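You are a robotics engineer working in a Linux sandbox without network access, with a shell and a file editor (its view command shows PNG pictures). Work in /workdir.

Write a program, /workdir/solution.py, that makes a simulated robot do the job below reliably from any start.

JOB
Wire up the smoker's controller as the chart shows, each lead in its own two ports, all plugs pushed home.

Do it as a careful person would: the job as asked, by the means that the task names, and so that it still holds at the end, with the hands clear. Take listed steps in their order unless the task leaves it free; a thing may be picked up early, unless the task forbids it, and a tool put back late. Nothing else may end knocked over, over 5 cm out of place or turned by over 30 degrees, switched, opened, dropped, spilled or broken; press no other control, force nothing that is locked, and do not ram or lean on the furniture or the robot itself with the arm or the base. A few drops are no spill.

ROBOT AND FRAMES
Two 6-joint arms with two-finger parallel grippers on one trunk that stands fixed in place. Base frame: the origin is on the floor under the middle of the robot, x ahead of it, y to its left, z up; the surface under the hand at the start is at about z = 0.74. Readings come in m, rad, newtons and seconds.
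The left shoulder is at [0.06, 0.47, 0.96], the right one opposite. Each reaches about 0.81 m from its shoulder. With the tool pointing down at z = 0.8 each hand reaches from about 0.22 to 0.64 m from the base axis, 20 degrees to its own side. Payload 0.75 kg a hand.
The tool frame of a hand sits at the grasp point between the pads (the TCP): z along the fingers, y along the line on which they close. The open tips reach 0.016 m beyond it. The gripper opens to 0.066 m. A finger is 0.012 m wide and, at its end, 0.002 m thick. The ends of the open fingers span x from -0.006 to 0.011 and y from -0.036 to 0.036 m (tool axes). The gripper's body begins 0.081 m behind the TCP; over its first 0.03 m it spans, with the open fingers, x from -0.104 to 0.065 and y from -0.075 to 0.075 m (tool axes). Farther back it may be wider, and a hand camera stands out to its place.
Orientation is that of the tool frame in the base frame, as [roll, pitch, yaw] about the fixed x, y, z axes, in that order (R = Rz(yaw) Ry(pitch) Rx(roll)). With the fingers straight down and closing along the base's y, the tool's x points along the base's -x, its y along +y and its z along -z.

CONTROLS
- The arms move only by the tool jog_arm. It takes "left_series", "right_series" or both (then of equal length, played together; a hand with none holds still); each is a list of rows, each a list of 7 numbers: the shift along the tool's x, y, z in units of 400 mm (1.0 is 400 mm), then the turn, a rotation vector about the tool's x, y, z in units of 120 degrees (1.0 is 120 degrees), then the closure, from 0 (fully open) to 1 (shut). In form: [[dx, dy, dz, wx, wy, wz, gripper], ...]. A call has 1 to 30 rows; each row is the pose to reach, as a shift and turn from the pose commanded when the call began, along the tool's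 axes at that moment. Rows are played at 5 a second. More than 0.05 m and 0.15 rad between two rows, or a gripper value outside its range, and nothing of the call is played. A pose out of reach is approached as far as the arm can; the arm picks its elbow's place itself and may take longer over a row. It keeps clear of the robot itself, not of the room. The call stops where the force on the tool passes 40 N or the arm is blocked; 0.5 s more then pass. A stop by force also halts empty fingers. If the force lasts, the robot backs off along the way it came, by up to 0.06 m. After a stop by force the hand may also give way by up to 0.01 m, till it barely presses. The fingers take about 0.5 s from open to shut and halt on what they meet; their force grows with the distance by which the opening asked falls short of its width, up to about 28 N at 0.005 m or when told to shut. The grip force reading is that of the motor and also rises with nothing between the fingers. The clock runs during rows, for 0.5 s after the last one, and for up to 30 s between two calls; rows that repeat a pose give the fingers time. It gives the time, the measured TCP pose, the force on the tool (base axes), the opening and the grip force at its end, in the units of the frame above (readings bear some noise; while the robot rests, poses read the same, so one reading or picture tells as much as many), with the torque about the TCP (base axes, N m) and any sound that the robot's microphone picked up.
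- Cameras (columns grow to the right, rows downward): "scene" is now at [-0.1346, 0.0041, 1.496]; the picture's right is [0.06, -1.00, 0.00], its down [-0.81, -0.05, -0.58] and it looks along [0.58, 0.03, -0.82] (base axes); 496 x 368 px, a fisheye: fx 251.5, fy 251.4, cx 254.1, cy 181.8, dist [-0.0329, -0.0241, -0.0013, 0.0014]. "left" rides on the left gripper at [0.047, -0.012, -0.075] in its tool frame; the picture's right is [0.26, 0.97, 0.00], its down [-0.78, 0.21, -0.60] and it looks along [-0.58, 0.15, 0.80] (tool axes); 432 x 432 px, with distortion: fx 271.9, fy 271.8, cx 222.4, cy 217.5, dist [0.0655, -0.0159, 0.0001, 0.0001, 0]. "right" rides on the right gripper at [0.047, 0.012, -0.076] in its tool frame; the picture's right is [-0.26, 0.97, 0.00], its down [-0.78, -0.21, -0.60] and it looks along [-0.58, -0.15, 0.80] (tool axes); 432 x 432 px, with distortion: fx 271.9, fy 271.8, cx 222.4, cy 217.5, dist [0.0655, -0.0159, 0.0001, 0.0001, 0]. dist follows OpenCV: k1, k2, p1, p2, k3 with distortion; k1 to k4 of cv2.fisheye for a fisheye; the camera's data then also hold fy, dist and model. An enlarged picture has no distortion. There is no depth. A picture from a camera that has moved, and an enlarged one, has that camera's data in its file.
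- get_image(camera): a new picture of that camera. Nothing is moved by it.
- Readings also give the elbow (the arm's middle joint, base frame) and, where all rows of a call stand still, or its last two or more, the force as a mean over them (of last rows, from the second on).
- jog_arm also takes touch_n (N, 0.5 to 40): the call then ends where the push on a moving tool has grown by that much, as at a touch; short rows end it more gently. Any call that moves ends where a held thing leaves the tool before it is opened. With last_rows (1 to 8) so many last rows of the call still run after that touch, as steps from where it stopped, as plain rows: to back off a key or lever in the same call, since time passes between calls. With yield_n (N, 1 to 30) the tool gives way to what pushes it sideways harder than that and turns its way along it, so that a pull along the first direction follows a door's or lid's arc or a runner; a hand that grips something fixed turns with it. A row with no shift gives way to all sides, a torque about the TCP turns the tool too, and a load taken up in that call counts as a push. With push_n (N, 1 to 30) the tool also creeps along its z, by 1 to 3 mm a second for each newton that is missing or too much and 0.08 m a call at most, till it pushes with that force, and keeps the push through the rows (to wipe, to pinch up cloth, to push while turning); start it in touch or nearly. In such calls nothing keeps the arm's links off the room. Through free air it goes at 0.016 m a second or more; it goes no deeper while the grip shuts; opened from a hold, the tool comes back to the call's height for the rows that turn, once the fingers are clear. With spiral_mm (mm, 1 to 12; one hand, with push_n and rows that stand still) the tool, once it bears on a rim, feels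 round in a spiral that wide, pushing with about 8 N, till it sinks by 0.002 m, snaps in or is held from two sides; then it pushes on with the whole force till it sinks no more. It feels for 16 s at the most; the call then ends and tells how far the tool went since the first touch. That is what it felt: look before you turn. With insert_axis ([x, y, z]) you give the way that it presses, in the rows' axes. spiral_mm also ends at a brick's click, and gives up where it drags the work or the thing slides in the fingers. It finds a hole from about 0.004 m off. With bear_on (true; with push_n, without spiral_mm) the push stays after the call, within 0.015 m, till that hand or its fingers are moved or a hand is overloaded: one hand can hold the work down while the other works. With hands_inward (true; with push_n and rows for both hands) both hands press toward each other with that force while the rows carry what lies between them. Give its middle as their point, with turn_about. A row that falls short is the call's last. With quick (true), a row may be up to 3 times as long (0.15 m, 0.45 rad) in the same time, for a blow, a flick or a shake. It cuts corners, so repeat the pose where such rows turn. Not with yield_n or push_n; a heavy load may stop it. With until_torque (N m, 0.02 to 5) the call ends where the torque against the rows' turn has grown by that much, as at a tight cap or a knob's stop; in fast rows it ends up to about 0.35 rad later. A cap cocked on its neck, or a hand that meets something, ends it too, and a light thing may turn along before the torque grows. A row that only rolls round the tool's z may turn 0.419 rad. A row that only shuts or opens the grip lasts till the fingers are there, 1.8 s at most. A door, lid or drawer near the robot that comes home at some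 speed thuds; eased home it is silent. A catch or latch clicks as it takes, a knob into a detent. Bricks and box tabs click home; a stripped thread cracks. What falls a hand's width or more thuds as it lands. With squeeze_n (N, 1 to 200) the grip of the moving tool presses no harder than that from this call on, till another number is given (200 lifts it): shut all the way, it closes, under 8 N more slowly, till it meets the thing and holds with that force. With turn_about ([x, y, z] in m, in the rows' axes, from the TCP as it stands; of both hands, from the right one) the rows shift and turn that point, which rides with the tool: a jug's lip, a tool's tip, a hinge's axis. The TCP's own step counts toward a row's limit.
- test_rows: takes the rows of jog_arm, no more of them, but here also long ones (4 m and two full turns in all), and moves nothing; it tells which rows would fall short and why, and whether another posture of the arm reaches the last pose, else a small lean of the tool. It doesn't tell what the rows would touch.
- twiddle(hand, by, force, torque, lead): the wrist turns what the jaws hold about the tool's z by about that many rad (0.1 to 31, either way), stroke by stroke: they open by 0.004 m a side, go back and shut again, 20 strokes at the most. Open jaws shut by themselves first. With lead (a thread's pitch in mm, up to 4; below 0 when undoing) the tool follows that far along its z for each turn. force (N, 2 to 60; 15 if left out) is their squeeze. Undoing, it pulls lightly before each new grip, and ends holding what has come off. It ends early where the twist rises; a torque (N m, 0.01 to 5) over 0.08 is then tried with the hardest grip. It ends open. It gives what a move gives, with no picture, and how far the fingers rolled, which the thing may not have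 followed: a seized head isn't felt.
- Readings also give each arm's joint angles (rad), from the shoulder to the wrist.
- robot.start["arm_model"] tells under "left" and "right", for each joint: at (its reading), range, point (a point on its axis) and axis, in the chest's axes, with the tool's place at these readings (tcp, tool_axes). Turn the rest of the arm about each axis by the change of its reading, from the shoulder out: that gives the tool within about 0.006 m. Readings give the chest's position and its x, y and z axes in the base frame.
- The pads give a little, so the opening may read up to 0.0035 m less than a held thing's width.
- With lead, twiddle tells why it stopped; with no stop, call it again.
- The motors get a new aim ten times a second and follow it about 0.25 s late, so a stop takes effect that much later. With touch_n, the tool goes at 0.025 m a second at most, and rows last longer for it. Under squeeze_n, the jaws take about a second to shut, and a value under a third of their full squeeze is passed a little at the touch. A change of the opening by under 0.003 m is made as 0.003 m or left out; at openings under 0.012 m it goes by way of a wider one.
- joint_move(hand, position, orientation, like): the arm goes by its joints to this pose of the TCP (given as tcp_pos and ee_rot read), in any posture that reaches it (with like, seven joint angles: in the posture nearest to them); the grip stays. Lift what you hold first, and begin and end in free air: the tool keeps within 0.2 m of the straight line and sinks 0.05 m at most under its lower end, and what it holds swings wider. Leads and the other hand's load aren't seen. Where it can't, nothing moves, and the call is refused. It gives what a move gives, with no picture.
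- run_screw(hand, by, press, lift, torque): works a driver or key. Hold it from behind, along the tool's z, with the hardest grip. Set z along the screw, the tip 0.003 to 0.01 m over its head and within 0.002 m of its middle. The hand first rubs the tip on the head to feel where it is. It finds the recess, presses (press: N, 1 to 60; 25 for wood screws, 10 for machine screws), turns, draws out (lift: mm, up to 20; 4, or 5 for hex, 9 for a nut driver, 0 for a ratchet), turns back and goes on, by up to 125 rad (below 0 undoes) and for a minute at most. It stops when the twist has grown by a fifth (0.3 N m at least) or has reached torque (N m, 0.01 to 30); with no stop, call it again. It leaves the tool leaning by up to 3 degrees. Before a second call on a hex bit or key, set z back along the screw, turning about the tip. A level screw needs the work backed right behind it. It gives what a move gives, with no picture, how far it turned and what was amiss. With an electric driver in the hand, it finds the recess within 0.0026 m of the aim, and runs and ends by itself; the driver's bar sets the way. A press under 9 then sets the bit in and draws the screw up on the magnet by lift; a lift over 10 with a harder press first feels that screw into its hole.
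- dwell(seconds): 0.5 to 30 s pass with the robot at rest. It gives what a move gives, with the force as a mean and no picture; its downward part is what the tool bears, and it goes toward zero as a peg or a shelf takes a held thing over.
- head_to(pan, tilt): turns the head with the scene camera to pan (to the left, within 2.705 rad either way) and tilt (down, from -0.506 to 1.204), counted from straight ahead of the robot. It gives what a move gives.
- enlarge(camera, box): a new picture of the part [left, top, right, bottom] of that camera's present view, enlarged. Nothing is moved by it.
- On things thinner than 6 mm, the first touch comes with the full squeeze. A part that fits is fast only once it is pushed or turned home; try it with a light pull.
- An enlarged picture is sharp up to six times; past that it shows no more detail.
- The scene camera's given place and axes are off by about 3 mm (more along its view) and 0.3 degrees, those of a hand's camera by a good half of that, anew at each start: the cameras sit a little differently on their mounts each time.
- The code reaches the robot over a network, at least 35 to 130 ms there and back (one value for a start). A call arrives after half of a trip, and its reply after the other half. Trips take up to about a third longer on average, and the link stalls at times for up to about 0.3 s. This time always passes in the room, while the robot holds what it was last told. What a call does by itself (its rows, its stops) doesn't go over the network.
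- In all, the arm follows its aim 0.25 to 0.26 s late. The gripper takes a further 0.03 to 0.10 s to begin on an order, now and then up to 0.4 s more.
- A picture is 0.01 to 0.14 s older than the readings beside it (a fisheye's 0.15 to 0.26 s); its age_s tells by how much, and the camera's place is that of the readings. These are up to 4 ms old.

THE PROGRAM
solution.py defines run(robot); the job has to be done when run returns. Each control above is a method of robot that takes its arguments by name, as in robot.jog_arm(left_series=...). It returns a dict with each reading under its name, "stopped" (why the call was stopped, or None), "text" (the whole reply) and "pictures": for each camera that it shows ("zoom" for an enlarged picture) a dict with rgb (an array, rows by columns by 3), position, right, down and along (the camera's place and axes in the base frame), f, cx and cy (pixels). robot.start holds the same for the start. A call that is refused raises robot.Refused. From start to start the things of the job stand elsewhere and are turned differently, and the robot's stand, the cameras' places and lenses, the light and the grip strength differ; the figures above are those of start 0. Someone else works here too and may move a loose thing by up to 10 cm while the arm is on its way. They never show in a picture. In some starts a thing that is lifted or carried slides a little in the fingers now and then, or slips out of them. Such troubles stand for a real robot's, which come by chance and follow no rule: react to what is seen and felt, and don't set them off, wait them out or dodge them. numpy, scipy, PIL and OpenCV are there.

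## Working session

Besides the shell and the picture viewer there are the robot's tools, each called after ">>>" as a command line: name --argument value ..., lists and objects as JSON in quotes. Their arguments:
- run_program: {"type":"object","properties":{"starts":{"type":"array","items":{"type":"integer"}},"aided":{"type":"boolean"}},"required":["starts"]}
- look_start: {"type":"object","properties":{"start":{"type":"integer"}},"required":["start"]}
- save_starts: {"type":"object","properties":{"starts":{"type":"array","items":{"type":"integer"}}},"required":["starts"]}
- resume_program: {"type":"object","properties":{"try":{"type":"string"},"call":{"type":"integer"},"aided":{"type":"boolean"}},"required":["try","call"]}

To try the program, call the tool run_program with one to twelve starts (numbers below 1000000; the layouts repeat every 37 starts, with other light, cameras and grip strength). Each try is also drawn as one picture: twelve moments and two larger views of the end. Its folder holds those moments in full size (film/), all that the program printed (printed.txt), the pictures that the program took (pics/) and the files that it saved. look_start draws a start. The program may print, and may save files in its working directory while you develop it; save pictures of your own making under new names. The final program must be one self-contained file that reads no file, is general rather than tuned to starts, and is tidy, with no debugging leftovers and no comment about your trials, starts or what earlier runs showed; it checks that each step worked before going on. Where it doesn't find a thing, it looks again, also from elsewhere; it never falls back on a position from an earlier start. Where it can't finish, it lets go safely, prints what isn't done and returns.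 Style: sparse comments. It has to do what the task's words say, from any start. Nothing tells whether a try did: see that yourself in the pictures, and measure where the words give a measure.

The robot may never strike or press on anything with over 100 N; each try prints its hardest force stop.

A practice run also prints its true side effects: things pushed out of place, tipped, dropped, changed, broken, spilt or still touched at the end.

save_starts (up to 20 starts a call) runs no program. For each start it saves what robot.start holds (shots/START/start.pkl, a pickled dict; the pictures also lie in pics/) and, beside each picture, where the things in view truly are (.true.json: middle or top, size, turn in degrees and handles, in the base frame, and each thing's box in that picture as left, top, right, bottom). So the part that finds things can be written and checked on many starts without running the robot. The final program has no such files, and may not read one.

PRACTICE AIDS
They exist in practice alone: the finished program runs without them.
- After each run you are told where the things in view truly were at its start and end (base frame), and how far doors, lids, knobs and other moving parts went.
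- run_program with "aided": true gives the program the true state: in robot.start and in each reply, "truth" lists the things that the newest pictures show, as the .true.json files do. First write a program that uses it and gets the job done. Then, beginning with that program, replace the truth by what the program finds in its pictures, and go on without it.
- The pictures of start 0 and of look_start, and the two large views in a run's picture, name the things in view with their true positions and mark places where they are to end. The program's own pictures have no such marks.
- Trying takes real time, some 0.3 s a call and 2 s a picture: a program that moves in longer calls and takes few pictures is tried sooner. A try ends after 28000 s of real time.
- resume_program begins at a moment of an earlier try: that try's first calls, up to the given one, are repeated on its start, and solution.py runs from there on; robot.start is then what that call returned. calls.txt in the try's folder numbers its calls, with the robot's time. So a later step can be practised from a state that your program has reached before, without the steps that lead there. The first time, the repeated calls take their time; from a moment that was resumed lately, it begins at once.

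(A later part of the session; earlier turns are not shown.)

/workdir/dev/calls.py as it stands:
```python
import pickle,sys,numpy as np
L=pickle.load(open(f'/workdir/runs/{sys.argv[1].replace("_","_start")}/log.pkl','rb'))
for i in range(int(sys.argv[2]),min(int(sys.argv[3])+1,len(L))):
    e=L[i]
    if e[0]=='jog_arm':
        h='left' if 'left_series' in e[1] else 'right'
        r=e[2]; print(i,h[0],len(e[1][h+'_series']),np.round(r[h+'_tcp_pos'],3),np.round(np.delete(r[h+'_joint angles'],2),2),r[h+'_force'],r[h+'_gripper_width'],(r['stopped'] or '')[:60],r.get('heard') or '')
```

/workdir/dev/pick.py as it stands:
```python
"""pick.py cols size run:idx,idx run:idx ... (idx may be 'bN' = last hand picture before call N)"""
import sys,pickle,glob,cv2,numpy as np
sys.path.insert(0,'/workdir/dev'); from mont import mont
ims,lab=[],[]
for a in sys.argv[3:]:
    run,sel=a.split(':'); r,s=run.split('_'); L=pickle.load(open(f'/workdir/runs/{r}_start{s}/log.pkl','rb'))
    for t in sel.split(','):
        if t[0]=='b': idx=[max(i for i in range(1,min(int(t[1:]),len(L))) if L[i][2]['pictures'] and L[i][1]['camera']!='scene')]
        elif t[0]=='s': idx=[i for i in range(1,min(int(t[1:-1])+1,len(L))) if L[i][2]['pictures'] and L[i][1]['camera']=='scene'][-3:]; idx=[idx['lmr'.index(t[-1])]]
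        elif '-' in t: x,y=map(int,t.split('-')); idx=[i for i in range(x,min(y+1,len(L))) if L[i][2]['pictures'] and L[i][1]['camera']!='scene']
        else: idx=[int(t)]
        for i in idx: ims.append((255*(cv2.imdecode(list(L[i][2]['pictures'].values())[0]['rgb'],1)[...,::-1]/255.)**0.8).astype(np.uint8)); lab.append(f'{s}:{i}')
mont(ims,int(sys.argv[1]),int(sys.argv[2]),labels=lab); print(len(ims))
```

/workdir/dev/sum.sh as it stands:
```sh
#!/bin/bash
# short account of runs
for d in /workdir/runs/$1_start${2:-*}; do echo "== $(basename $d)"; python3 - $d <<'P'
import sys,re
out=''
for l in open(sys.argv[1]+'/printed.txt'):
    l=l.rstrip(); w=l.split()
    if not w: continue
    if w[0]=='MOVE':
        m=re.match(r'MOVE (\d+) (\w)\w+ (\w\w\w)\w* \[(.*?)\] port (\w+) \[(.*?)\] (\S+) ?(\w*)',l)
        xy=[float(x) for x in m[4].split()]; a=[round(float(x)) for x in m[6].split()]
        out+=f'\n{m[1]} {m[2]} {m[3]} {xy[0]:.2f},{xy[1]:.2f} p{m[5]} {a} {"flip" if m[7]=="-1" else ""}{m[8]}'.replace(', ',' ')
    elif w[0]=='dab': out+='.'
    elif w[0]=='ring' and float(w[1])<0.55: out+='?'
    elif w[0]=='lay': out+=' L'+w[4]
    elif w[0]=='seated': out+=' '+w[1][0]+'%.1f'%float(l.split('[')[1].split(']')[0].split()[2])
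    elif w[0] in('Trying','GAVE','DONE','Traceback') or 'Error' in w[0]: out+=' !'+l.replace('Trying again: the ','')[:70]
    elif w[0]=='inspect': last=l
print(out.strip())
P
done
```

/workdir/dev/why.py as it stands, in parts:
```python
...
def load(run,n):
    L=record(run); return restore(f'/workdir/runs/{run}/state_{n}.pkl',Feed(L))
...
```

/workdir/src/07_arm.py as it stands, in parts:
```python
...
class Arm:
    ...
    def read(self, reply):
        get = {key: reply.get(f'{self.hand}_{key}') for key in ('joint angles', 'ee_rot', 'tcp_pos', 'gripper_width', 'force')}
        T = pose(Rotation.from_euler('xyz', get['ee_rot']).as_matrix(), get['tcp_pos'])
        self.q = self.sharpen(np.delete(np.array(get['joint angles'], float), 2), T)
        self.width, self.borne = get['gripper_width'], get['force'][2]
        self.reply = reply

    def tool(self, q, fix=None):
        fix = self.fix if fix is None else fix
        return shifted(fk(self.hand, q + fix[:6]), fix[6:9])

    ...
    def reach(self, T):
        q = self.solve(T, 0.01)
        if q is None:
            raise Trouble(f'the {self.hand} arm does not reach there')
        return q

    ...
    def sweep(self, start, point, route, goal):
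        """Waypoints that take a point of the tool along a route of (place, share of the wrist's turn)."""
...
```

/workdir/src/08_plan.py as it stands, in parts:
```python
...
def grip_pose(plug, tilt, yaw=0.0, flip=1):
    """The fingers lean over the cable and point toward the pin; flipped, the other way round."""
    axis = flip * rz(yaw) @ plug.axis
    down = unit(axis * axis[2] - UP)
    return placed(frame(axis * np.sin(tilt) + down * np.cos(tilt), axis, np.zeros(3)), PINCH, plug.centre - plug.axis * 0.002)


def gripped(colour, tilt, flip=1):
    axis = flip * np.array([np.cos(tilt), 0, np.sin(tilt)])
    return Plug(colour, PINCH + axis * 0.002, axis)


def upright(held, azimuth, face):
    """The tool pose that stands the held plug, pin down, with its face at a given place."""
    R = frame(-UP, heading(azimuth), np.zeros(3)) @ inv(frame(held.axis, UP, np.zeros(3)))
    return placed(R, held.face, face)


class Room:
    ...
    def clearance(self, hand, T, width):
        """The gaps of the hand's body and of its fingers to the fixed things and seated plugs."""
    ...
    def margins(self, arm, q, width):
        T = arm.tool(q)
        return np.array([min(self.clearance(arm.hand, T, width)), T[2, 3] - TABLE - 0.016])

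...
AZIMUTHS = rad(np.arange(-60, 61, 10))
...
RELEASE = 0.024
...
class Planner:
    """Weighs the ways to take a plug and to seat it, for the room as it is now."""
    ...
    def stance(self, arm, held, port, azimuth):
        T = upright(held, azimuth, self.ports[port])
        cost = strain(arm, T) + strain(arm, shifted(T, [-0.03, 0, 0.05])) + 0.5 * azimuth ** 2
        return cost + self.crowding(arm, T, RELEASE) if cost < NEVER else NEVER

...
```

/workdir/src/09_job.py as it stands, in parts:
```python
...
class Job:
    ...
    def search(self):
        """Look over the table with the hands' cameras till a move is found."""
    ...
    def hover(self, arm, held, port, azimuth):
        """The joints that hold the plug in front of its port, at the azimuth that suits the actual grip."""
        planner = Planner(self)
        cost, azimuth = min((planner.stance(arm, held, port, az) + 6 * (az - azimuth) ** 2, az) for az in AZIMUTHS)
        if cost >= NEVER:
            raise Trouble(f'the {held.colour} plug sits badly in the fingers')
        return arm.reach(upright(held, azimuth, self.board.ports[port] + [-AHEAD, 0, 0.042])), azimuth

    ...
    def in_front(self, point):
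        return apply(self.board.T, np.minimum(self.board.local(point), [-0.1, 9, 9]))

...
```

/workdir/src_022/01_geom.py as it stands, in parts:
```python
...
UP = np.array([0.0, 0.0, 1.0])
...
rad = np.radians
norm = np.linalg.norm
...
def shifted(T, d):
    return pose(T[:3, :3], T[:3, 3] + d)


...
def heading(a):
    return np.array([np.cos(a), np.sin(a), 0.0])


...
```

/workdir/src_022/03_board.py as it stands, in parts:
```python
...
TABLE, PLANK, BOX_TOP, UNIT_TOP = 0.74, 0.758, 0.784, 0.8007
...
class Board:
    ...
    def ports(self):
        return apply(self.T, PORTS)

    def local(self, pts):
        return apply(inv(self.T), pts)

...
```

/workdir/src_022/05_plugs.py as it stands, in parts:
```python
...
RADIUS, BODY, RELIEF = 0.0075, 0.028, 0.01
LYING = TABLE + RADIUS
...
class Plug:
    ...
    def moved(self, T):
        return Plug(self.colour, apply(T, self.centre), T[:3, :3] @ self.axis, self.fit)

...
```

```bash
cd /workdir; python3 - <<'E'
import re,glob
# first survey of every layout: plugs relative to the board
for s in list(range(12,24)):
    t=open(f'runs/025_start{s}/printed.txt').read()
    m=re.search(r'^\[ ?([\d.]+) +(-?[\d.]+) *\]',t,re.M); fx,fy=float(m[1]),float(m[2])
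    l=[x for x in t.splitlines() if x.startswith('survey')][0]
    print(s,f'{fx:.3f} {fy:.3f}',' | '.join(w[:3]+' '+' '.join('%.3f,%.2f'%(float(p.split('/')[0])-fx,float(p.split('/')[1])-fy) for p in w.split(':')[1].split(',')) for w in l.split()[1:]))
for s in list(range(74,86)):
    t=open(f'runs/023_start{s}/printed.txt').read()
    m=re.search(r'^\[ ?([\d.]+) +(-?[\d.]+) *\]',t,re.M); fx,fy=float(m[1]),float(m[2])
    l=[x for x in t.splitlines() if x.startswith('survey')][0]
    print(s,f'{fx:.3f} {fy:.3f}',' | '.join(w[:3]+' '+' '.join('%.3f,%.2f'%(float(p.split('/')[0])-fx,float(p.split('/')[1])-fy) for p in w.split(':')[1].split(',')) for w in l.split()[1:]))
E
```

```text
12 0.504 0.011 red -0.056,0.38 -0.044,0.04 | ora -0.089,-0.11 -0.112,-0.44 | yel -0.105,0.04 -0.092,0.38 | gre -0.202,-0.09 -0.230,-0.42 | blu -0.153,-0.05 -0.153,-0.38 | pur -0.230,0.36 -0.185,0.03
13 0.449 0.007 red -0.125,0.06 -0.158,0.39 | ora -0.100,-0.03 -0.058,-0.36 | yel -0.075,0.11 -0.002,0.43 | gre -0.199,-0.37 -0.230,-0.04 | blu -0.193,-0.03 -0.145,-0.36 | pur -0.210,0.08 -0.230,0.41
14 0.450 -0.039 red -0.134,0.42 -0.133,0.09 | ora -0.104,-0.11 -0.101,-0.44 0.018,-0.70 | yel -0.087,0.36 -0.087,0.02 | gre -0.209,-0.46 -0.208,-0.12 | blu -0.145,-0.09 -0.144,-0.42 | pur -0.215,0.46 -0.197,0.13
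15 0.496 -0.045 red -0.161,0.08 -0.126,0.41 | ora -0.081,-0.10 -0.111,-0.43 | yel -0.092,0.05 -0.078,0.38 | gre -0.246,-0.09 -0.231,-0.43 | blu -0.155,-0.04 -0.162,-0.37 | pur -0.068,0.15 -0.168,0.47
16 0.458 -0.088 red -0.165,0.44 -0.126,0.10 | ora -0.133,-0.31 -0.162,0.02 | yel -0.081,0.35 -0.102,0.01 | gre -0.221,-0.06 -0.188,-0.40 | blu -0.122,-0.08 -0.022,-0.40 | pur -0.207,0.06
17 0.551 -0.089 red -0.051,0.15 -0.082,0.48 | ora -0.144,0.02 -0.135,-0.31 | yel -0.220,0.03 -0.117,0.35 | gre -0.196,-0.08 -0.179,-0.41 | blu -0.125,-0.04 -0.118,-0.38 | pur -0.156,0.42 -0.173,0.09
18 0.504 0.061 red -0.114,0.30 -0.040,-0.02 | ora -0.063,-0.42 -0.097,-0.09 | yel -0.046,0.38 -0.104,0.05 | gre -0.184,0.05 -0.202,-0.28 | blu -0.206,-0.03 -0.141,-0.35 | pur -0.223,0.33 -0.243,-0.00
19 0.503 -0.045 red -0.121,0.48 -0.044,0.16 | ora -0.048,0.01 -0.037,-0.32 | yel -0.087,0.39 -0.087,0.06 | gre -0.171,-0.13 -0.084,-0.45 | blu -0.239,-0.07 -0.189,-0.40 | pur -0.089,-0.05 -0.175,0.27
20 0.455 -0.040 ora -0.115,-0.41 -0.078,-0.08 | yel -0.079,0.01 -0.066,0.34 | gre -0.215,-0.10 | blu -0.130,-0.06 -0.191,-0.39 | pur -0.213,0.33 -0.163,0.00
21 0.507 -0.040 red -0.159,0.10 -0.128,0.43 | ora -0.089,-0.39 -0.088,-0.06 | yel 0.009,0.45 -0.038,0.12 | gre -0.201,-0.04 -0.230,-0.37 | blu -0.141,-0.11 -0.161,-0.45 | pur -0.213,0.09 -0.184,0.43
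22 0.554 -0.141 red -0.146,0.11 -0.124,0.44 | ora -0.071,-0.12 -0.014,-0.45 | yel -0.087,0.39 -0.087,0.06 | gre -0.113,-0.19 -0.094,-0.52 | blu -0.163,-0.07 -0.163,-0.40 | pur -0.198,0.49 -0.060,0.19
23 0.455 -0.038 red -0.139,0.41 -0.124,0.08 | ora 0.019,-0.42 -0.040,-0.10 | yel -0.082,0.03 -0.067,0.36 | gre -0.167,0.04 -0.224,-0.29 | blu -0.102,-0.05 -0.052,-0.38 | pur -0.194,0.12 -0.213,0.45
74 0.503 -0.042 red -0.069,0.14 0.012,0.46 | ora -0.068,-0.36 -0.060,-0.02 | yel -0.069,0.31 -0.107,-0.02 | gre -0.174,-0.46 -0.209,-0.12 | blu -0.176,-0.02 -0.179,-0.35 | pur -0.206,0.07 -0.166,0.40
75 0.506 -0.039 red -0.036,0.17 -0.029,0.50 | ora -0.126,-0.38 -0.062,-0.05 | yel -0.174,0.06 -0.092,0.38 | gre -0.219,-0.05 -0.188,-0.39 | blu -0.130,-0.03 -0.043,-0.35 | pur -0.189,0.12 -0.149,0.45
76 0.501 0.011 red -0.148,0.39 -0.147,0.06 | ora -0.091,-0.13 0.006,-0.45 | yel -0.065,0.08 -0.054,0.41 | gre -0.188,-0.34 -0.220,-0.01 | blu -0.053,-0.06 -0.143,-0.38 | pur -0.076,0.17 -0.102,0.51
77 0.505 -0.034 red -0.157,0.41 -0.144,0.07 | ora -0.093,-0.31 -0.053,0.02 | yel -0.067,0.44 -0.046,0.10 | gre -0.207,-0.36 -0.240,-0.03 | blu -0.180,-0.11 -0.078,-0.43 | pur -0.043,-0.05 -0.106,0.27
78 0.500 0.001 red -0.036,0.13 -0.109,0.46 | ora -0.110,-0.12 0.002,-0.44 | yel -0.198,0.08 -0.060,0.39 | gre -0.102,-0.02 -0.111,-0.35 | blu -0.185,-0.07 -0.223,-0.40 | pur -0.197,0.39 -0.122,0.07
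79 0.499 -0.045 red -0.122,0.11 -0.159,0.44 | ora 0.003,-0.42 -0.072,-0.10 | yel -0.103,0.34 -0.041,0.01 | gre -0.217,-0.44 -0.244,-0.11 | blu -0.165,-0.30 -0.094,0.03 | pur -0.213,0.37 -0.232,0.04
80 0.453 -0.090 red -0.169,0.42 -0.156,0.08 | ora -0.108,-0.30 -0.050,0.03 | yel -0.082,0.34 -0.100,0.01 | gre -0.211,-0.28 -0.230,0.06 | blu -0.161,-0.05 -0.190,-0.38 | pur -0.190,0.49 -0.068,0.18
81 0.454 -0.087 red -0.085,0.46 -0.073,0.13 | ora -0.095,-0.07 -0.031,-0.40 | yel -0.164,0.06 -0.124,0.39 | gre -0.212,-0.44 | blu -0.158,-0.28 -0.228,0.05 | pur -0.192,0.14 -0.194,0.47
82 0.453 0.007 red -0.143,0.39 -0.041,0.08 | ora -0.049,-0.29 -0.140,0.03 | yel -0.073,0.38 -0.101,0.05 | gre -0.184,-0.02 | blu -0.150,-0.14 -0.060,-0.47 | pur -0.227,0.41 -0.194,0.08
83 0.504 -0.044 red -0.169,0.03 -0.128,0.36 | ora -0.047,-0.39 -0.036,-0.05 | yel -0.089,0.11 -0.074,0.44 | gre -0.211,-0.06 -0.202,-0.39 | blu -0.043,-0.14 -0.077,-0.47 | pur -0.231,0.09 -0.165,0.42
84 0.502 -0.039 red -0.042,0.42 -0.133,0.09 | ora -0.079,-0.06 -0.100,-0.40 | yel -0.169,0.35 -0.111,0.03 | gre -0.232,-0.43 -0.192,-0.11 | blu -0.175,0.00 -0.179,-0.33 | pur -0.215,0.07 -0.124,0.39
85 0.548 -0.143 red -0.135,0.43 -0.126,0.09 | ora -0.134,-0.29 -0.036,0.02 | yel -0.162,0.01 -0.057,0.33 | gre -0.229,-0.01 -0.204,-0.34 | blu -0.072,-0.08 -0.037,-0.41 | pur -0.204,0.11 -0.226,0.44
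```

```bash
cd /workdir; grep -n "MOVE 324" -B6 -A22 runs/025_start17/printed.txt | cut -c1-260; ls runs/025_start17/*.pkl; python3 dev/pick.py 4 330 025_17:s324l,s324m,324-346,s347l,s347m; python3 dev/calls.py 025_17 324 342 | cut -c1-220
```

```text
147- stands 0.7063 [-0.7741 -0.6511 0.4521]
148- seated True [-0.7741 -0.6511 0.4521] [ 0.005  0.0225 -0.9997]
149-MARK 318 t 426
150-inspect 0:0.74/0.3 11:0.84/0.0 7:0.86/0.8 10:0.73/-0.4 6:0.86/-0.4 4:0.64/-0.6 5:0.64/0.7
151-survey ora0:0.522/0.166/-156/0.90 yel1:0.331/-0.055/-108/0.94,0.434/0.262/72/0.93 pur0:0.367/0.331/96/0.93,0.379/0.000/-96/0.93
152-options ora:-7.7 yel:7.0 pur:6.0
153:MOVE 324 left orange [ 0.564 -0.0017] port 1 [ 40. -20. -60.  0.] 1 UNPLUG
154- stands 0.8812 [-1.4698 0.1941 1.3653]
155- stands 0.8438 [-0.9225 -0.223  1.1304]
156- stands 0.8 [-0.73  -0.0812 1.0107]
157- pull 8 [ 0.1334 -0.6556 1.1563] [ 1.2 -3.4 -14.7] 0.0137 
158- pull 11 [ 0.6 -1.2 2.8] [ -0.3  0.2 -16.9] 0.0137 
159- pull 14 [ 0.8 -1.4 3.2] [ 5.9 -9.3 -21.3] 0.0137 
160- pull 17 [ 5.3 -6. 12.3] [ 18. -21.2 -23. ] 0.0137 pop
161-Trying again: the left arm stopped in row 2 (left hand): the force on the tool passed its limit at 40 N (the readings are from after the stop); the commanded pose is now the measured one.
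162-MARK 341 t 460
163-inspect 0:0.76/0.4 11:0.84/0.0 7:0.86/0.9 10:0.79/-0.8 4:0.64/-0.5 5:0.63/0.8
164-survey ora0:0.522/0.166/-156/0.91 yel1:0.331/-0.055/-108/0.94,0.434/0.262/72/0.93 pur0:0.367/0.331/96/0.93,0.379/0.000/-96/0.93
165-options yel:7.0 pur:7.0
166-MOVE 347 right yellow [ 0.331 -0.055] port None [0. 0. 0. 0.] 1 
167- sight 2 0.8688 [ 0.3301 -0.0566 0.7483] [-0.3095 -0.9509 -0.0016]
168- sight 3 0.8562 [ 0.3301 -0.0564 0.7475] [-0.3096 -0.9509 0.0013]
169- sight 1 0.85 [ 0.3297 -0.0562 0.7462] [-0.3078 -0.9515 -0.0036]
170- down [0. 0.] 0.034 [0.6 2.1 1.5] [-0.3 -2.2 -6.4]
171- in hand 7 0.6875 [ 6.3 0.2 10.9] [0.1456 0.1241] 0.0137
172- set down 0.4701 [ 0.4505 -0.3   0.7475] [ 0.2054 -0.9787 -0.  ]
173-MARK 365 t 500
174-inspect 0:0.75/0.5 11:0.82/0.0 7:0.86/0.9 10:0.76/-0.3 4:0.64/-0.6 5:0.62/0.7
175-survey ora0:0.522/0.166/-156/0.91 yel0:0.360/-0.060/36/0.94,0.456/-0.312/-42/0.92 pur0:0.355/0.297/84/0.94,0.379/-0.029/-66/0.93
runs/025_start17/log.pkl
runs/025_start17/state_100.pkl
runs/025_start17/state_134.pkl
runs/025_start17/state_169.pkl
runs/025_start17/state_203.pkl
runs/025_start17/state_240.pkl
runs/025_start17/state_281.pkl
runs/025_start17/state_318.pkl
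runs/025_start17/state_341.pkl
runs/025_start17/state_365.pkl
runs/025_start17/state_403.pkl
runs/025_start17/state_437.pkl
runs/025_start17/state_463.pkl
runs/025_start17/state_500.pkl
runs/025_start17/state_523.pkl
runs/025_start17/state_570.pkl
runs/025_start17/state_60.pkl
7
325 l 27 [0.521 0.027 0.859] [ 0.89  0.75  1.34 -0.96  0.5   1.33] [-9.0, 12.6, 3.6] 0.0238  
326 l 3 [0.522 0.026 0.858] [ 0.89  0.75  1.33 -0.97  0.5   1.33] [-6.5, 8.0, 3.3] 0.0277  
328 l 4 [0.541 0.025 0.84 ] [ 0.86  0.83  1.24 -0.93  0.49  1.28] [-11.7, 11.7, 4.1] 0.0277  
330 l 3 [0.555 0.02  0.83 ] [ 0.85  0.89  1.16 -0.89  0.5   1.24] [-11.4, 13.4, 4.5] 0.0277  
332 l 3 [0.568 0.015 0.819] [ 0.84  0.96  1.07 -0.84  0.5   1.16] [-11.2, 13.8, 4.3] 0.0277  
333 l 4 [0.569 0.015 0.819] [ 0.84  0.96  1.06 -0.84  0.5   1.17] [-13.6, 14.8, 5.5] 0.0137  
334 l 8 [0.569 0.014 0.82 ] [ 0.84  0.96  1.06 -0.84  0.51  1.16] [1.2, -3.4, -14.7] 0.0137  
335 l 4 [0.569 0.013 0.821] [ 0.84  0.96  1.06 -0.84  0.51  1.15] [-0.3, 0.2, -16.9] 0.0137  
336 l 4 [0.569 0.013 0.822] [ 0.84  0.96  1.06 -0.83  0.51  1.14] [5.9, -9.3, -21.3] 0.0137  
337 l 4 [0.574 0.008 0.831] [ 0.83  0.96  1.04 -0.84  0.5   1.14] [18.0, -21.2, -23.0] 0.0137  pop
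338 l 2 [0.574 0.009 0.835] [ 0.83  0.95  1.04 -0.84  0.5   1.14] [-3.9, 3.1, 2.0] 0.0137 stopped in row 2 (left hand): the force on the tool passed i 
339 l 3 [0.574 0.008 0.835] [ 0.83  0.95  1.04 -0.83  0.5   1.14] [-0.2, -1.6, 0.8] 0.0238  
340 l 7 [0.493 0.04  0.896] [ 0.92  0.59  1.5  -1.02  0.5   1.38] [9.5, -12.8, -5.3] 0.0238  
341 l 26 [0.305 0.533 1.041] [-0.31 -0.35  1.99  0.08  1.5  -0.32] [10.1, 1.4, 3.7] 0.0238  
```

View /workdir/pics/m.png

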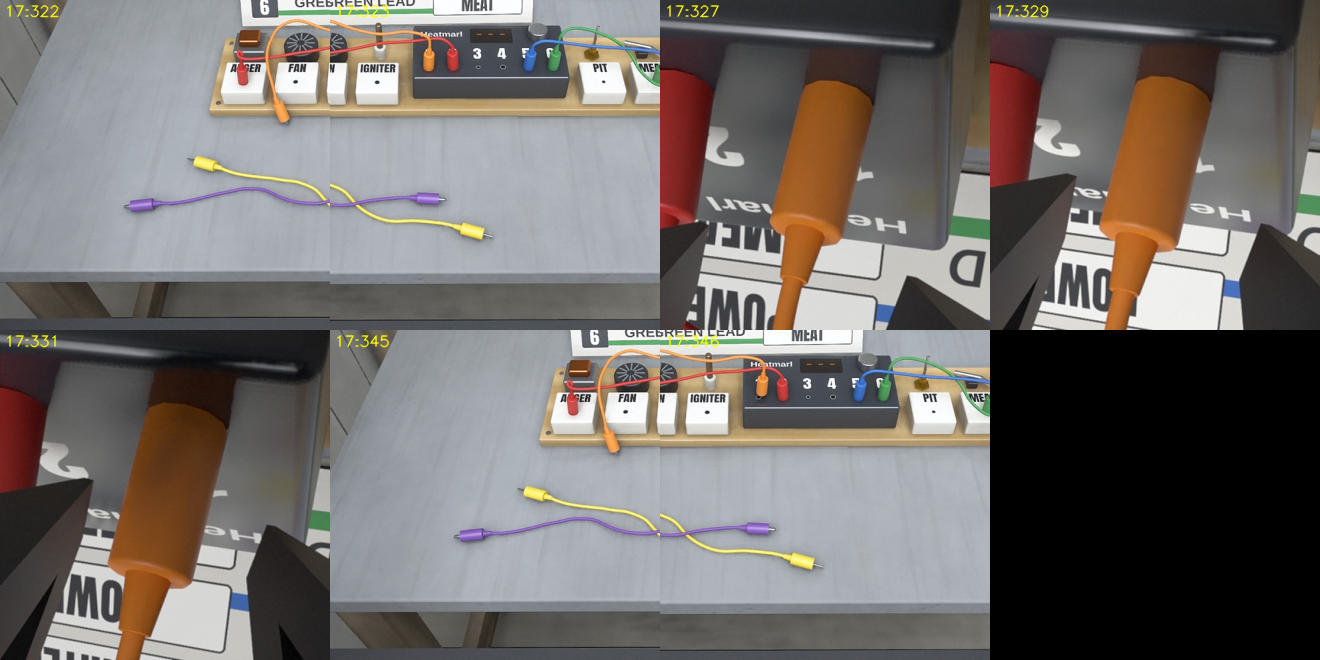

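```bash
cd /workdir; dev/sum.sh 025 13; dev/sum.sh 025 21; dev/sum.sh 025 22; grep -h " lay " runs/02[35]_start*/printed.txt | awk '{print $2,$3,$4,$5}' | sort | uniq -c; grep -h " bring " runs/02[35]_start*/printed.txt | awk '{print $2,$3}' | sort | uniq -c; grep -h "Trying" runs/02[35]_start*/printed.txt | sed 's/the [a-z]* \(plug\|lead\)/the X/' | sort | uniq -c; cat dev/virt.py
```

```text
== 025_start13
63 l red 0.32,0.07 p0 [40 0 20 -40]  L0.17. T-0.1
98 l red 0.26,0.48 p7 [40 0 0 0] . T-0.3
132 r blu 0.30,-0.35 p5 [40 0 -10 50]  L0.17. T-0.6
172 r blu 0.41,-0.46 p10 [32 0 0 0] . T-0.4
210 r ora 0.35,-0.02 p6 [40 -15 20 -40]  L0.13. T-0.6
253 l ora 0.39,0.22 pNone [0 0 0 0] 
275 l ora 0.30,0.01 p1 [32 0 0 0] . T-0.5
310 l yel 0.38,0.11 p8 [32 15 -20 40]  L0.17.. T-0.5
358 r yel 0.38,-0.09 pNone [0 0 0 0] 
383 r yel 0.29,-0.12 p3 [24 15 0 0] . T-0.6
420 r gre 0.25,-0.37 p4 [40 -30 -40 20]  L0.17.. T-0.8
463 r gre 0.27,-0.31 p11 [24 0 0 0] . T-0.1
501 l pur 0.24,0.08 p2 [40 -45 40 -20]  L0.17.. T-0.7
546 l pur 0.37,0.43 p9 [32 -15 -10 0]  !Trying again: no way was found to carry the purple plug.
570 l pur 0.37,0.43 p9 [40 -30 -10 0]  !Trying again: no way was found to carry the purple plug.
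595 l pur 0.37,0.43 p9 [24 0 -10 0]  !Trying again: no way was found to carry the purple plug.
620 l pur 0.36,0.43 p9 [32 -15 -10 0]  !Trying again: no way was found to carry the purple plug.
643 l pur 0.36,0.43 pNone [0 15 0 0] 
666 l pur 0.29,0.04 p9 [40 0 -10 0] . T-0.7 !DONE
== 025_start21
63 r gre 0.28,-0.41 p4 [40 0 50 -10]  L0.17. T-0.4
100 r gre 0.25,-0.22 p11 [40 0 0 0] . T-0.6
134 r blu 0.37,-0.15 p5 [40 0 -20 40]  L0.17. T0.0
169 r blu 0.36,-0.55 p10 [40 0 0 0] .. T-0.2
206 l red 0.35,0.06 p0 [40 0 -10 40]  L0.17. T0.3
241 l red 0.45,0.20 pNone [20 0 0 0] flip !red plug lies otherwise than it seemed.
252 l red 0.44,0.19 p7 [32 15 -10 0] . T-0.7
285 r ora 0.42,-0.10 p6 [32 0 20 -40]  L0.17. T-0.3
321 l ora 0.42,0.26 p1 [24 -15 0 0] . T0.1
358 l pur 0.29,0.06 p2 [40 0 30 -30]  L0.17. T-0.7
393 l pur 0.32,0.28 p9 [32 -15 -30 0] . T-0.3
430 l yel 0.52,0.41 p8 [32 -30 -20 40]  L0.17. T-0.7
472 r yel 0.40,-0.18 p3 [40 0 0 0]  !yellow plug is not in plain view where it was.
487 r yel 0.39,-0.26 p3 [32 30 0 0]  !Trying again: no way was found to carry the yellow plug.
511 r yel 0.39,-0.26 p3 [40 15 0 0]  !yellow plug sits badly in the fingers.
535 r yel 0.40,-0.25 p3 [24 15 0 0]  !Trying again: no way was found to carry the yellow plug.
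558 r yel 0.40,-0.25 pNone [0 0 0 0] 
580 r yel 0.30,-0.10 p3 [40 0 0 0] . T-0.5 !DONE
== 025_start22
60 r gre 0.44,-0.33 p4 [40 0 50 -10]  L0.17. T-0.8
96 r gre 0.43,-0.32 p11 [24 0 0 0] .. T-0.1
138 r blu 0.39,-0.21 p5 [40 0 -20 40]  L0.17. T-0.1
174 r blu 0.39,-0.64 p10 [40 0 0 0] . T0.2
211 r ora 0.54,-0.59 pNone [0 0 0 0] 
236 l ora 0.40,0.22 p1 [40 0 -60 0]  L0.17. T-0.2
274 l ora 0.30,0.07 p6 [40 0 -40 0] . T-0.0
309 l pur 0.36,0.35 p2 [40 0 -20 40]  L0.17. T0.2
345 r pur 0.35,-0.10 p9 [32 -15 0 0] .. T-0.2
385 l red 0.43,0.30 p0 [40 0 20 -40]  L0.17. T-0.2
420 l red 0.36,0.30 p7 [24 0 -30 0]  !red plug sits badly in the fingers.
444 l red 0.37,0.30 p7 [24 15 -30 0]  !red plug sits badly in the fingers.
468 l red 0.36,0.30 pNone [20 -15 0 0] 
492 l red 0.38,0.32 p7 [24 0 -30 0] . T-0.0
527 l yel 0.50,0.25 pNone [0 0 0 0] 
551 r yel 0.34,-0.26 p3 [40 0 40 -20]  L0.17. T0.2
589 r yel 0.34,-0.13 p8 [40 0 0 0] . T-0.4 !DONE
      4 45 20 0 0.17
     32 45 30 0 0.17
      5 45 45 0 0.17
      2 None 20 0 0.17
     16 None 30 -20 0.17
      1 None 30 -40 0.09
     46 None 30 0 0.17
      1 None 30 20 0.09
     21 None 30 20 0.17
      2 None 30 40 0.13
      2 None 45 -20 0.17
      9 None 45 0 0.17
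      1 None 45 20 0.17
    142 0.13 0.5
      6 Trying again: no way was found to carry the X.
      1 Trying again: the X does not enter its port.
      2 Trying again: the X has moved.
      1 Trying again: the X is not in plain view where it was.
      5 Trying again: the X lies otherwise than it seemed.
      3 Trying again: the X sits badly in the fingers.
      1 Trying again: the left arm stopped in row 2 (left hand): the force on the tool passed its limit at 40 N (the readings are from after the stop); the commanded pose is now the measured one.
      1 Trying again: the right arm does not reach there.
      4 Trying again: the right arm stopped in row 1 (right hand): the force on the tool passed its limit at 40 N (the readings are from after the stop); the commanded pose is now the measured one.
      1 Trying again: the right wrist would have to swing round.
"""planner and paths only: perception and contact are stubbed"""
exec(open('/workdir/dev/load.py').read())
import os
WIR={'orange': [1, 6], 'red': [0, 7], 'yellow': [3, 8], 'purple': [2, 9], 'blue': [5, 10], 'green': [4, 11]}
if not os.path.exists('/workdir/dev/layouts.pkl'):
    out=[]
    for s in range(12):
        job,L=replay_board('013_start0'); b,V,_=old_board(s); job.board=b; job.room=Room(b); job.wiring=WIR; job.white=V[0].white
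        it=iter([V[0],V[5],V[6]]); job.scene=lambda *a: next(it); job.survey(); print(s,b.pins[:6])
        out.append((b.T,{c:[(p.centre,p.axis,p.fit) for p in v] for c,v in job.loose.items()},job.strands,job.covered))
    pickle.dump(out,open('/workdir/dev/layouts.pkl','wb'))
import copy
BASE,L=replay_board('013_start0'); BASE.robot=None
for a in BASE.arms.values(): a.robot=None
quiet=len(sys.argv)>2
_say=say
def say(*a):
    if a[0] in(' lay',' bring',' set down') or (not quiet and a[0]!='MOVE'): print(' ',*a[:(2 if a[0]==' set down' else 6)],end='')
def mark(j): pass
def follow(s,path,step=0.04,free=True,hold=0): s.q=np.array(path[-1])
Arm.follow=follow; Arm.play=lambda s,*a,**k: None
def fingers(s,w,rows=3): s.closure=1-w/SPAN; s.width=max(w,0.0137)
Arm.fingers=fingers
rng=np.random.default_rng(0)
class V(Job):
    def survey(s,v): pass
    def overview(s): pass
    def inspect(s): pass
    def sight(s,arm,plug,spread): return Plug(plug.colour,plug.centre,plug.axis,1)
    def in_hand(s,arm,held): return held
    def insert(s,arm,held,port,az): arm.line(upright(held,az,s.board.ports[port])); s.trail=[]; arm.fingers(RELEASE); s.room.seated[port]=held.colour
    def perform(s,m):
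        c=m.grip.plug.colour
        print(f"\n{c:6s} {m.grip.arm.hand[0]} cost {m.cost:.1f} grip {m.grip.cost:.1f} port {m.port}",np.round(np.degrees([m.grip.tilt,m.grip.yaw,m.azimuth or 0,(m.lay or np.pi)-np.pi])),m.grip.flip,end='')
        s.robot.n=0; Job.perform(s,m); s.strands[c]=np.zeros((0,3)); s.covered={k:0 for k in s.covered}
        if m.port is None: s.loose[c]=[gripped(c,m.grip.tilt,m.grip.flip).moved(m.grip.arm.T)]
        elif m.lay is not None: s.loose[c]=[Plug(c,(s.board.ports[m.port]+heading(m.lay+rng.normal()*0.2)*rng.uniform(.11,.22))*[1,1,0]+UP*LYING,heading(m.lay+rng.normal()*0.4),1)]
for k,(T,loose,strands,covered) in enumerate(pickle.load(open('/workdir/dev/layouts.pkl','rb'))):
    if str(k) not in sys.argv[1].split(',') and sys.argv[1]!='all': continue
    job=copy.deepcopy(BASE); job.robot=Feed(L); job.__class__=V; job.board.T=T; job.wiring=WIR; t0=time.time()
    job.rank(); job.loose={c:[Plug(c,*p) for p in v] for c,v in loose.items()}; job.strands=strands; job.covered=covered
    print('\n== layout',k,T[:2,3],end='')
    try: job.wire()
    except Trouble as t: print('\nGAVE UP',t)
    print(f' {time.time()-t0:.0f}s',end='')
```

```bash
cd /workdir; cp -r src src_025; ls runs/025_start13/*.pkl runs/025_start21/*.pkl runs/025_start22/*.pkl | xargs -n1 basename | tr '\n' ' '; grep -n "MOVE 546" -A8 runs/025_start13/printed.txt | cut -c1-200; grep -n "MOVE 487" -A8 runs/025_start21/printed.txt | cut -c1-200;  grep -n "MOVE 420" -A8 runs/025_start22/printed.txt | cut -c1-200
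cat > dev/w2.py <<'E'
exec(open('/workdir/dev/why.py').read().split("if __name__")[0])
def probe(run,n,hand,plug,tilt,yaw,port,az):
    job=load(run,n); arm=job.arms[hand]; held=gripped(plug.colour,rad(tilt))
    T=shifted(grip_pose(plug,rad(tilt),rad(yaw)),UP*0.05); arm.q=arm.reach(T); arm.width=0.0137
    goal,azimuth=job.hover(arm,held,port,rad(az)); print(run,'q',arm.q,'goal',goal)
    anchor = job.board.ports[sum(job.wiring[held.colour]) - port] + UP * BODY / 2
    longest = max(norm(held.moved(arm.tool(goal)).centre - anchor), 0.25)
    def tethered(point): return anchor + (point - anchor) * min(1, longest / norm(point - anchor))
    here = held.moved(arm.T).centre; print('here-anchor',norm(here-anchor),longest, job.board.local(here))
    near = tethered(job.board.ports[port] + UP * 0.06 - heading(azimuth / 2) * 0.07)
    for height, share in ((0.13, 0.5), (0.16, 0.5), (0.13, 0.2), (0.16, 0.85), (0.2, 0.3), (0.2, 0.7)):
        turning = tethered(job.in_front((0.8 * here + 0.2 * near) * [1, 1, 0] + UP * (TABLE + height)))
        path = arm.sweep(arm.q, held.centre, [(turning, share), (near, 1)], goal)
        print(height,share,'%.3f'%max(norm(held.moved(arm.tool(q)).centre - anchor) for q in path),np.round([job.room.margins(arm,q,arm.width).min()*1000 for q in path]))
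probe('025_start13',540,'left',Plug('purple',[0.37,0.43,LYING],heading(rad(110))),32,-15,9,-10)
E
grep -n "survey" runs/025_start13/printed.txt | sed -n 14,15p;grep -n "survey" runs/025_start21/printed.txt | sed -n 14,15p
```

```text
log.pkl state_127.pkl state_166.pkl state_204.pkl state_247.pkl state_269.pkl state_304.pkl state_352.pkl state_377.pkl state_414.pkl state_457.pkl state_495.pkl state_540.pkl state_564.pkl state_589.pkl state_60.pkl state_614.pkl state_637.pkl state_660.pkl state_695.pkl state_94.pkl log.pkl state_129.pkl state_164.pkl state_201.pkl state_235.pkl state_246.pkl state_279.pkl state_315.pkl state_352.pkl state_387.pkl state_424.pkl state_466.pkl state_481.pkl state_505.pkl state_529.pkl state_552.pkl state_574.pkl state_60.pkl state_609.pkl state_96.pkl log.pkl state_133.pkl state_169.pkl state_206.pkl state_231.pkl state_268.pkl state_303.pkl state_339.pkl state_379.pkl state_414.pkl state_438.pkl state_462.pkl state_486.pkl state_521.pkl state_545.pkl state_57.pkl state_583.pkl state_623.pkl state_92.pkl 268:MOVE 546 left purple [0.367 0.431] port 9 [ 32. -15. -10.  0.] 1 
269- sight 2 0.8875 [0.3673 0.4301 0.7486] [-0.4244 0.9021 -0.0786]
270- sight 3 0.8875 [0.3671 0.4303 0.7488] [-0.4274 0.9023 -0.0562]
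271- sight 3 0.8875 [0.3672 0.43  0.7497] [-0.4204 0.9054 -0.0588]
272- down [ 32. -15.] 0.0372 [-0.8834 0.7474 0.5489] [ 8.4 -3.4 -8.6]
273- in hand 7 0.6813 [-0.5 0.2 14. ] [ 0.9 28.9] 0.0137
274-Trying again: no way was found to carry the purple plug.
275-MARK 564 t 806
276-inspect 0:0.79/0.1 1:0.68/-0.3 2:0.78/0.5 7:0.84/-0.3 10:0.71/-0.6 6:0.86/-0.5 8:0.87/-0.5 11:0.81/-0.3 5:0.82/0.2 3:0.86/-0.7 4:0.71/-0.1
250:MOVE 487 right yellow [ 0.3906 -0.256 ] port 3 [32. 30. 0. 0.] 1 
251- sight 2 0.8688 [ 0.3883 -0.2562 0.749 ] [-0.6747 -0.7301 -0.108 ]
252- sight 3 0.8875 [ 0.3881 -0.2561 0.7493] [-0.6727 -0.7311 -0.114 ]
253- sight 3 0.8875 [ 0.3882 -0.2559 0.7497] [-0.6734 -0.7313 -0.1089]
254- down [32. 15.] 0.0372 [-0.3238 -0.253  0.7883] [-10.3 -8.8  5. ]
255- in hand 1 0.7562 [ 3.2 -0.4 13.2] [-0. 30.5] 0.0137
256-Trying again: no way was found to carry the yellow plug.
257-MARK 505 t 739
258-inspect 0:0.79/-0.2 1:0.85/-0.7 2:0.69/0.3 11:0.83/0.1 10:0.59/-0.6 7:0.64/0.1 6:0.76/-0.4 9:0.76/-0.0 8:0.87/-0.3 4:0.83/-0.2 5:0.78/-0.2
205:MOVE 420 left red [0.3649 0.303 ] port 7 [ 24.  0. -30.  0.] 1 
206- sight 2 0.8875 [0.3607 0.3021 0.7458] [-0.9527 0.2691 -0.141 ]
207- sight 2 0.8875 [0.3608 0.3018 0.7471] [-0.9516 0.27  -0.1466]
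208- sight 2 0.8812 [0.361 0.302 0.7472] [-0.952  0.2684 -0.1469]
209- down [24. 0.] 0.034 [ 0.9908 0.589 -0.2369] [-8.9 4.7 5.2]
210- in hand 7 0.5813 [5.5 0.7 9.8] [ 0.8 22.3] 0.0136
211-Trying again: the red plug sits badly in the fingers.
212-MARK 438 t 616
213-inspect 1:0.74/-0.1 2:0.84/-0.2 0:0.81/-0.2 11:0.82/0.0 10:0.76/-1.0 6:0.78/-0.2 9:0.84/-0.2 4:0.78/0.1 5:0.76/0.4
266:survey pur0:0.367/0.431/114/0.89
277:survey pur0:0.366/0.429/108/0.90
248:survey yel0:0.391/-0.256/-138/0.91
259:survey yel0:0.390/-0.259/-120/0.89
```

```bash
cd /workdir; cat >> dev/w2.py <<'E'
probe('025_start21',481,'right',Plug('yellow',[0.388,-0.256,LYING],heading(rad(-133))),32,15,3,0)
job=load('025_start22',414); P=Planner(job); arm=job.arms['left']
for held in (gripped('red',rad(24)),Plug('red',[0.0055,0.0007,0.0098],[np.cos(rad(22.3)),0.014,np.sin(rad(22.3))]),gripped('red',rad(32)),gripped('red',rad(40))):
    print([ (round(min(P.stance(arm,held,7,az),50),1), np.round(np.array(job.room.clearance('left',upright(held,az,job.board.ports[7]),RELEASE))*1000).tolist()) for az in AZIMUTHS[:9]])
E
python3 dev/w2.py
```

```text
025_start13 q [ 0.4542  0.439   2.0246 -0.6188  1.1174 -0.6981] goal [ 1.1407  0.7659  1.3899 -1.389   0.8504  1.8414]
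here-anchor 0.27469932990913004 0.25 [-0.0806  0.4226  0.7975]
0.13 0.5 0.268 [50. 57. 64. 71. 80. 84. 87. 84. 82. 81. 80. 80. 79. 79. 79. 79. 80. 82. 83. 81. 78. 75. 71. 68. 67. 50. 36.]
0.16 0.5 0.268 [51. 60. 71. 82. 90. 94. 95. 94. 94. 94. 96. 99. 96. 94. 93. 93. 92. 93. 92. 89. 83. 79. 73. 69. 67. 50. 36.]
0.13 0.2 0.260 [64. 78. 85. 94. 98. 96. 93. 89. 86. 83. 82. 81. 80. 80. 80. 80. 81. 82. 77. 75. 73. 71. 69. 66. 67. 50. 36.]
0.16 0.85 0.271 [47. 50. 55. 60. 67. 75. 84. 89. 88. 87. 86. 86. 87. 87. 89. 91. 94. 93. 93. 93. 94. 93. 92. 91. 90. 88. 87. 85. 84. 82. 79. 73. 69. 67. 50. 36.]
0.2 0.3 0.266 [ 61.  82.  97. 107. 116. 125. 132. 140. 133. 127. 121. 116. 112. 109. 106. 104. 103. 102.  94.  89.  84.  79.  75.  69.  67.  50.  36.]
0.2 0.7 0.270 [ 50.  57.  66.  76.  88.  98.  99.  98.  99. 100. 101. 104. 108. 112. 118. 124. 128. 123. 119. 115. 111. 107. 103. 100.  96.  90.  84.  77.  71.  67.  50.  36.]
025_start21 q [ 0.6987  0.7428  1.4173 -0.2367  1.5197 -0.283 ] goal [ 0.8513  0.4706  2.059  -1.8404  0.7141  2.4589]
here-anchor 0.26893748714557253 0.25 [-0.1171 -0.2172  0.7975]
0.13 0.5 0.267 [ 37.  41.  46.  52.  59.  66.  75.  81.  85.  89.  93.  97. 101. 102. 103. 105. 107. 109. 107. 105. 103. 101.  99.  97.  95.  93.  91.  89.  87.  85.  83.  81.  79.
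  77.  75.  73.  59.  51.]
0.16 0.5 0.267 [ 38.  43.  49.  57.  66.  76.  85.  93.  98. 101. 104. 106. 109. 112. 115. 119. 122. 126. 124. 121. 118. 115. 112. 109. 106. 103.  99.  96.  93.  90.  88.  85.  82.
  79.  76.  73.  59.  51.]
0.13 0.2 0.265 [ 40.  50.  62.  76.  89. 102. 106. 105. 105. 104. 104. 102. 101.  99.  98.  96.  95.  93.  92.  91.  90.  89.  88.  87.  85.  84.  82.  81.  80.  79.  78.  76.  75.
  74.  73.  59.  51.]
0.16 0.85 0.268 [ 37.  40.  44.  50.  56.  63.  71.  75.  79.  82.  85.  88.  92.  95.  98. 101. 102. 104. 103. 101. 100. 100. 100. 100. 100. 101. 102. 103. 104. 106. 106. 107. 101.
  92.  82.  73.  59.  51.]
0.2 0.3 0.264 [ 41.  53.  67.  82.  97. 106. 112. 120. 128. 137. 146. 144. 142. 139. 137. 134. 131. 128. 125. 121. 118. 115. 111. 108. 105. 102.  99.  96.  93.  90.  87.  84.  81.
  79.  76.  73.  59.  51.]
0.2 0.7 0.267 [ 38.  42.  48.  56.  65.  74.  84.  91.  96. 100. 103. 105. 108. 111. 113. 117. 120. 124. 127. 127. 127. 128. 129. 131. 133. 128. 124. 121. 119. 115. 108. 101.  94.
  87.  80.  73.  59.  51.]
[(50, [14.0, -2.0]), (50.0, [17.0, -7.0]), (50, [20.0, -3.0]), (np.float64(3.1), [31.0, 1.0]), (50.0, [47.0, 5.0]), (50.0, [57.0, 8.0]), (50.0, [57.0, 9.0]), (50.0, [57.0, 9.0]), (50.0, [52.0, 9.0])]
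[(50, [14.0, -1.0]), (50.0, [14.0, -6.0]), (50, [17.0, -2.0]), (50.0, [29.0, 1.0]), (50.0, [45.0, 5.0]), (50.0, [55.0, 8.0]), (50.0, [55.0, 10.0]), (50.0, [55.0, 10.0]), (50.0, [50.0, 10.0])]
[(50, [20.0, -2.0]), (50, [29.0, -6.0]), (50, [31.0, -2.0]), (50.0, [38.0, 2.0]), (50.0, [51.0, 5.0]), (50.0, [67.0, 8.0]), (50.0, [72.0, 9.0]), (50.0, [69.0, 9.0]), (50.0, [54.0, 9.0])]
[(50.0, [29.0, -1.0]), (50.0, [40.0, -7.0]), (50.0, [42.0, -2.0]), (50.0, [46.0, 2.0]), (50.0, [57.0, 5.0]), (50.0, [70.0, 8.0]), (50.0, [78.0, 9.0]), (50.0, [69.0, 9.0]), (50.0, [56.0, 9.0])]
```

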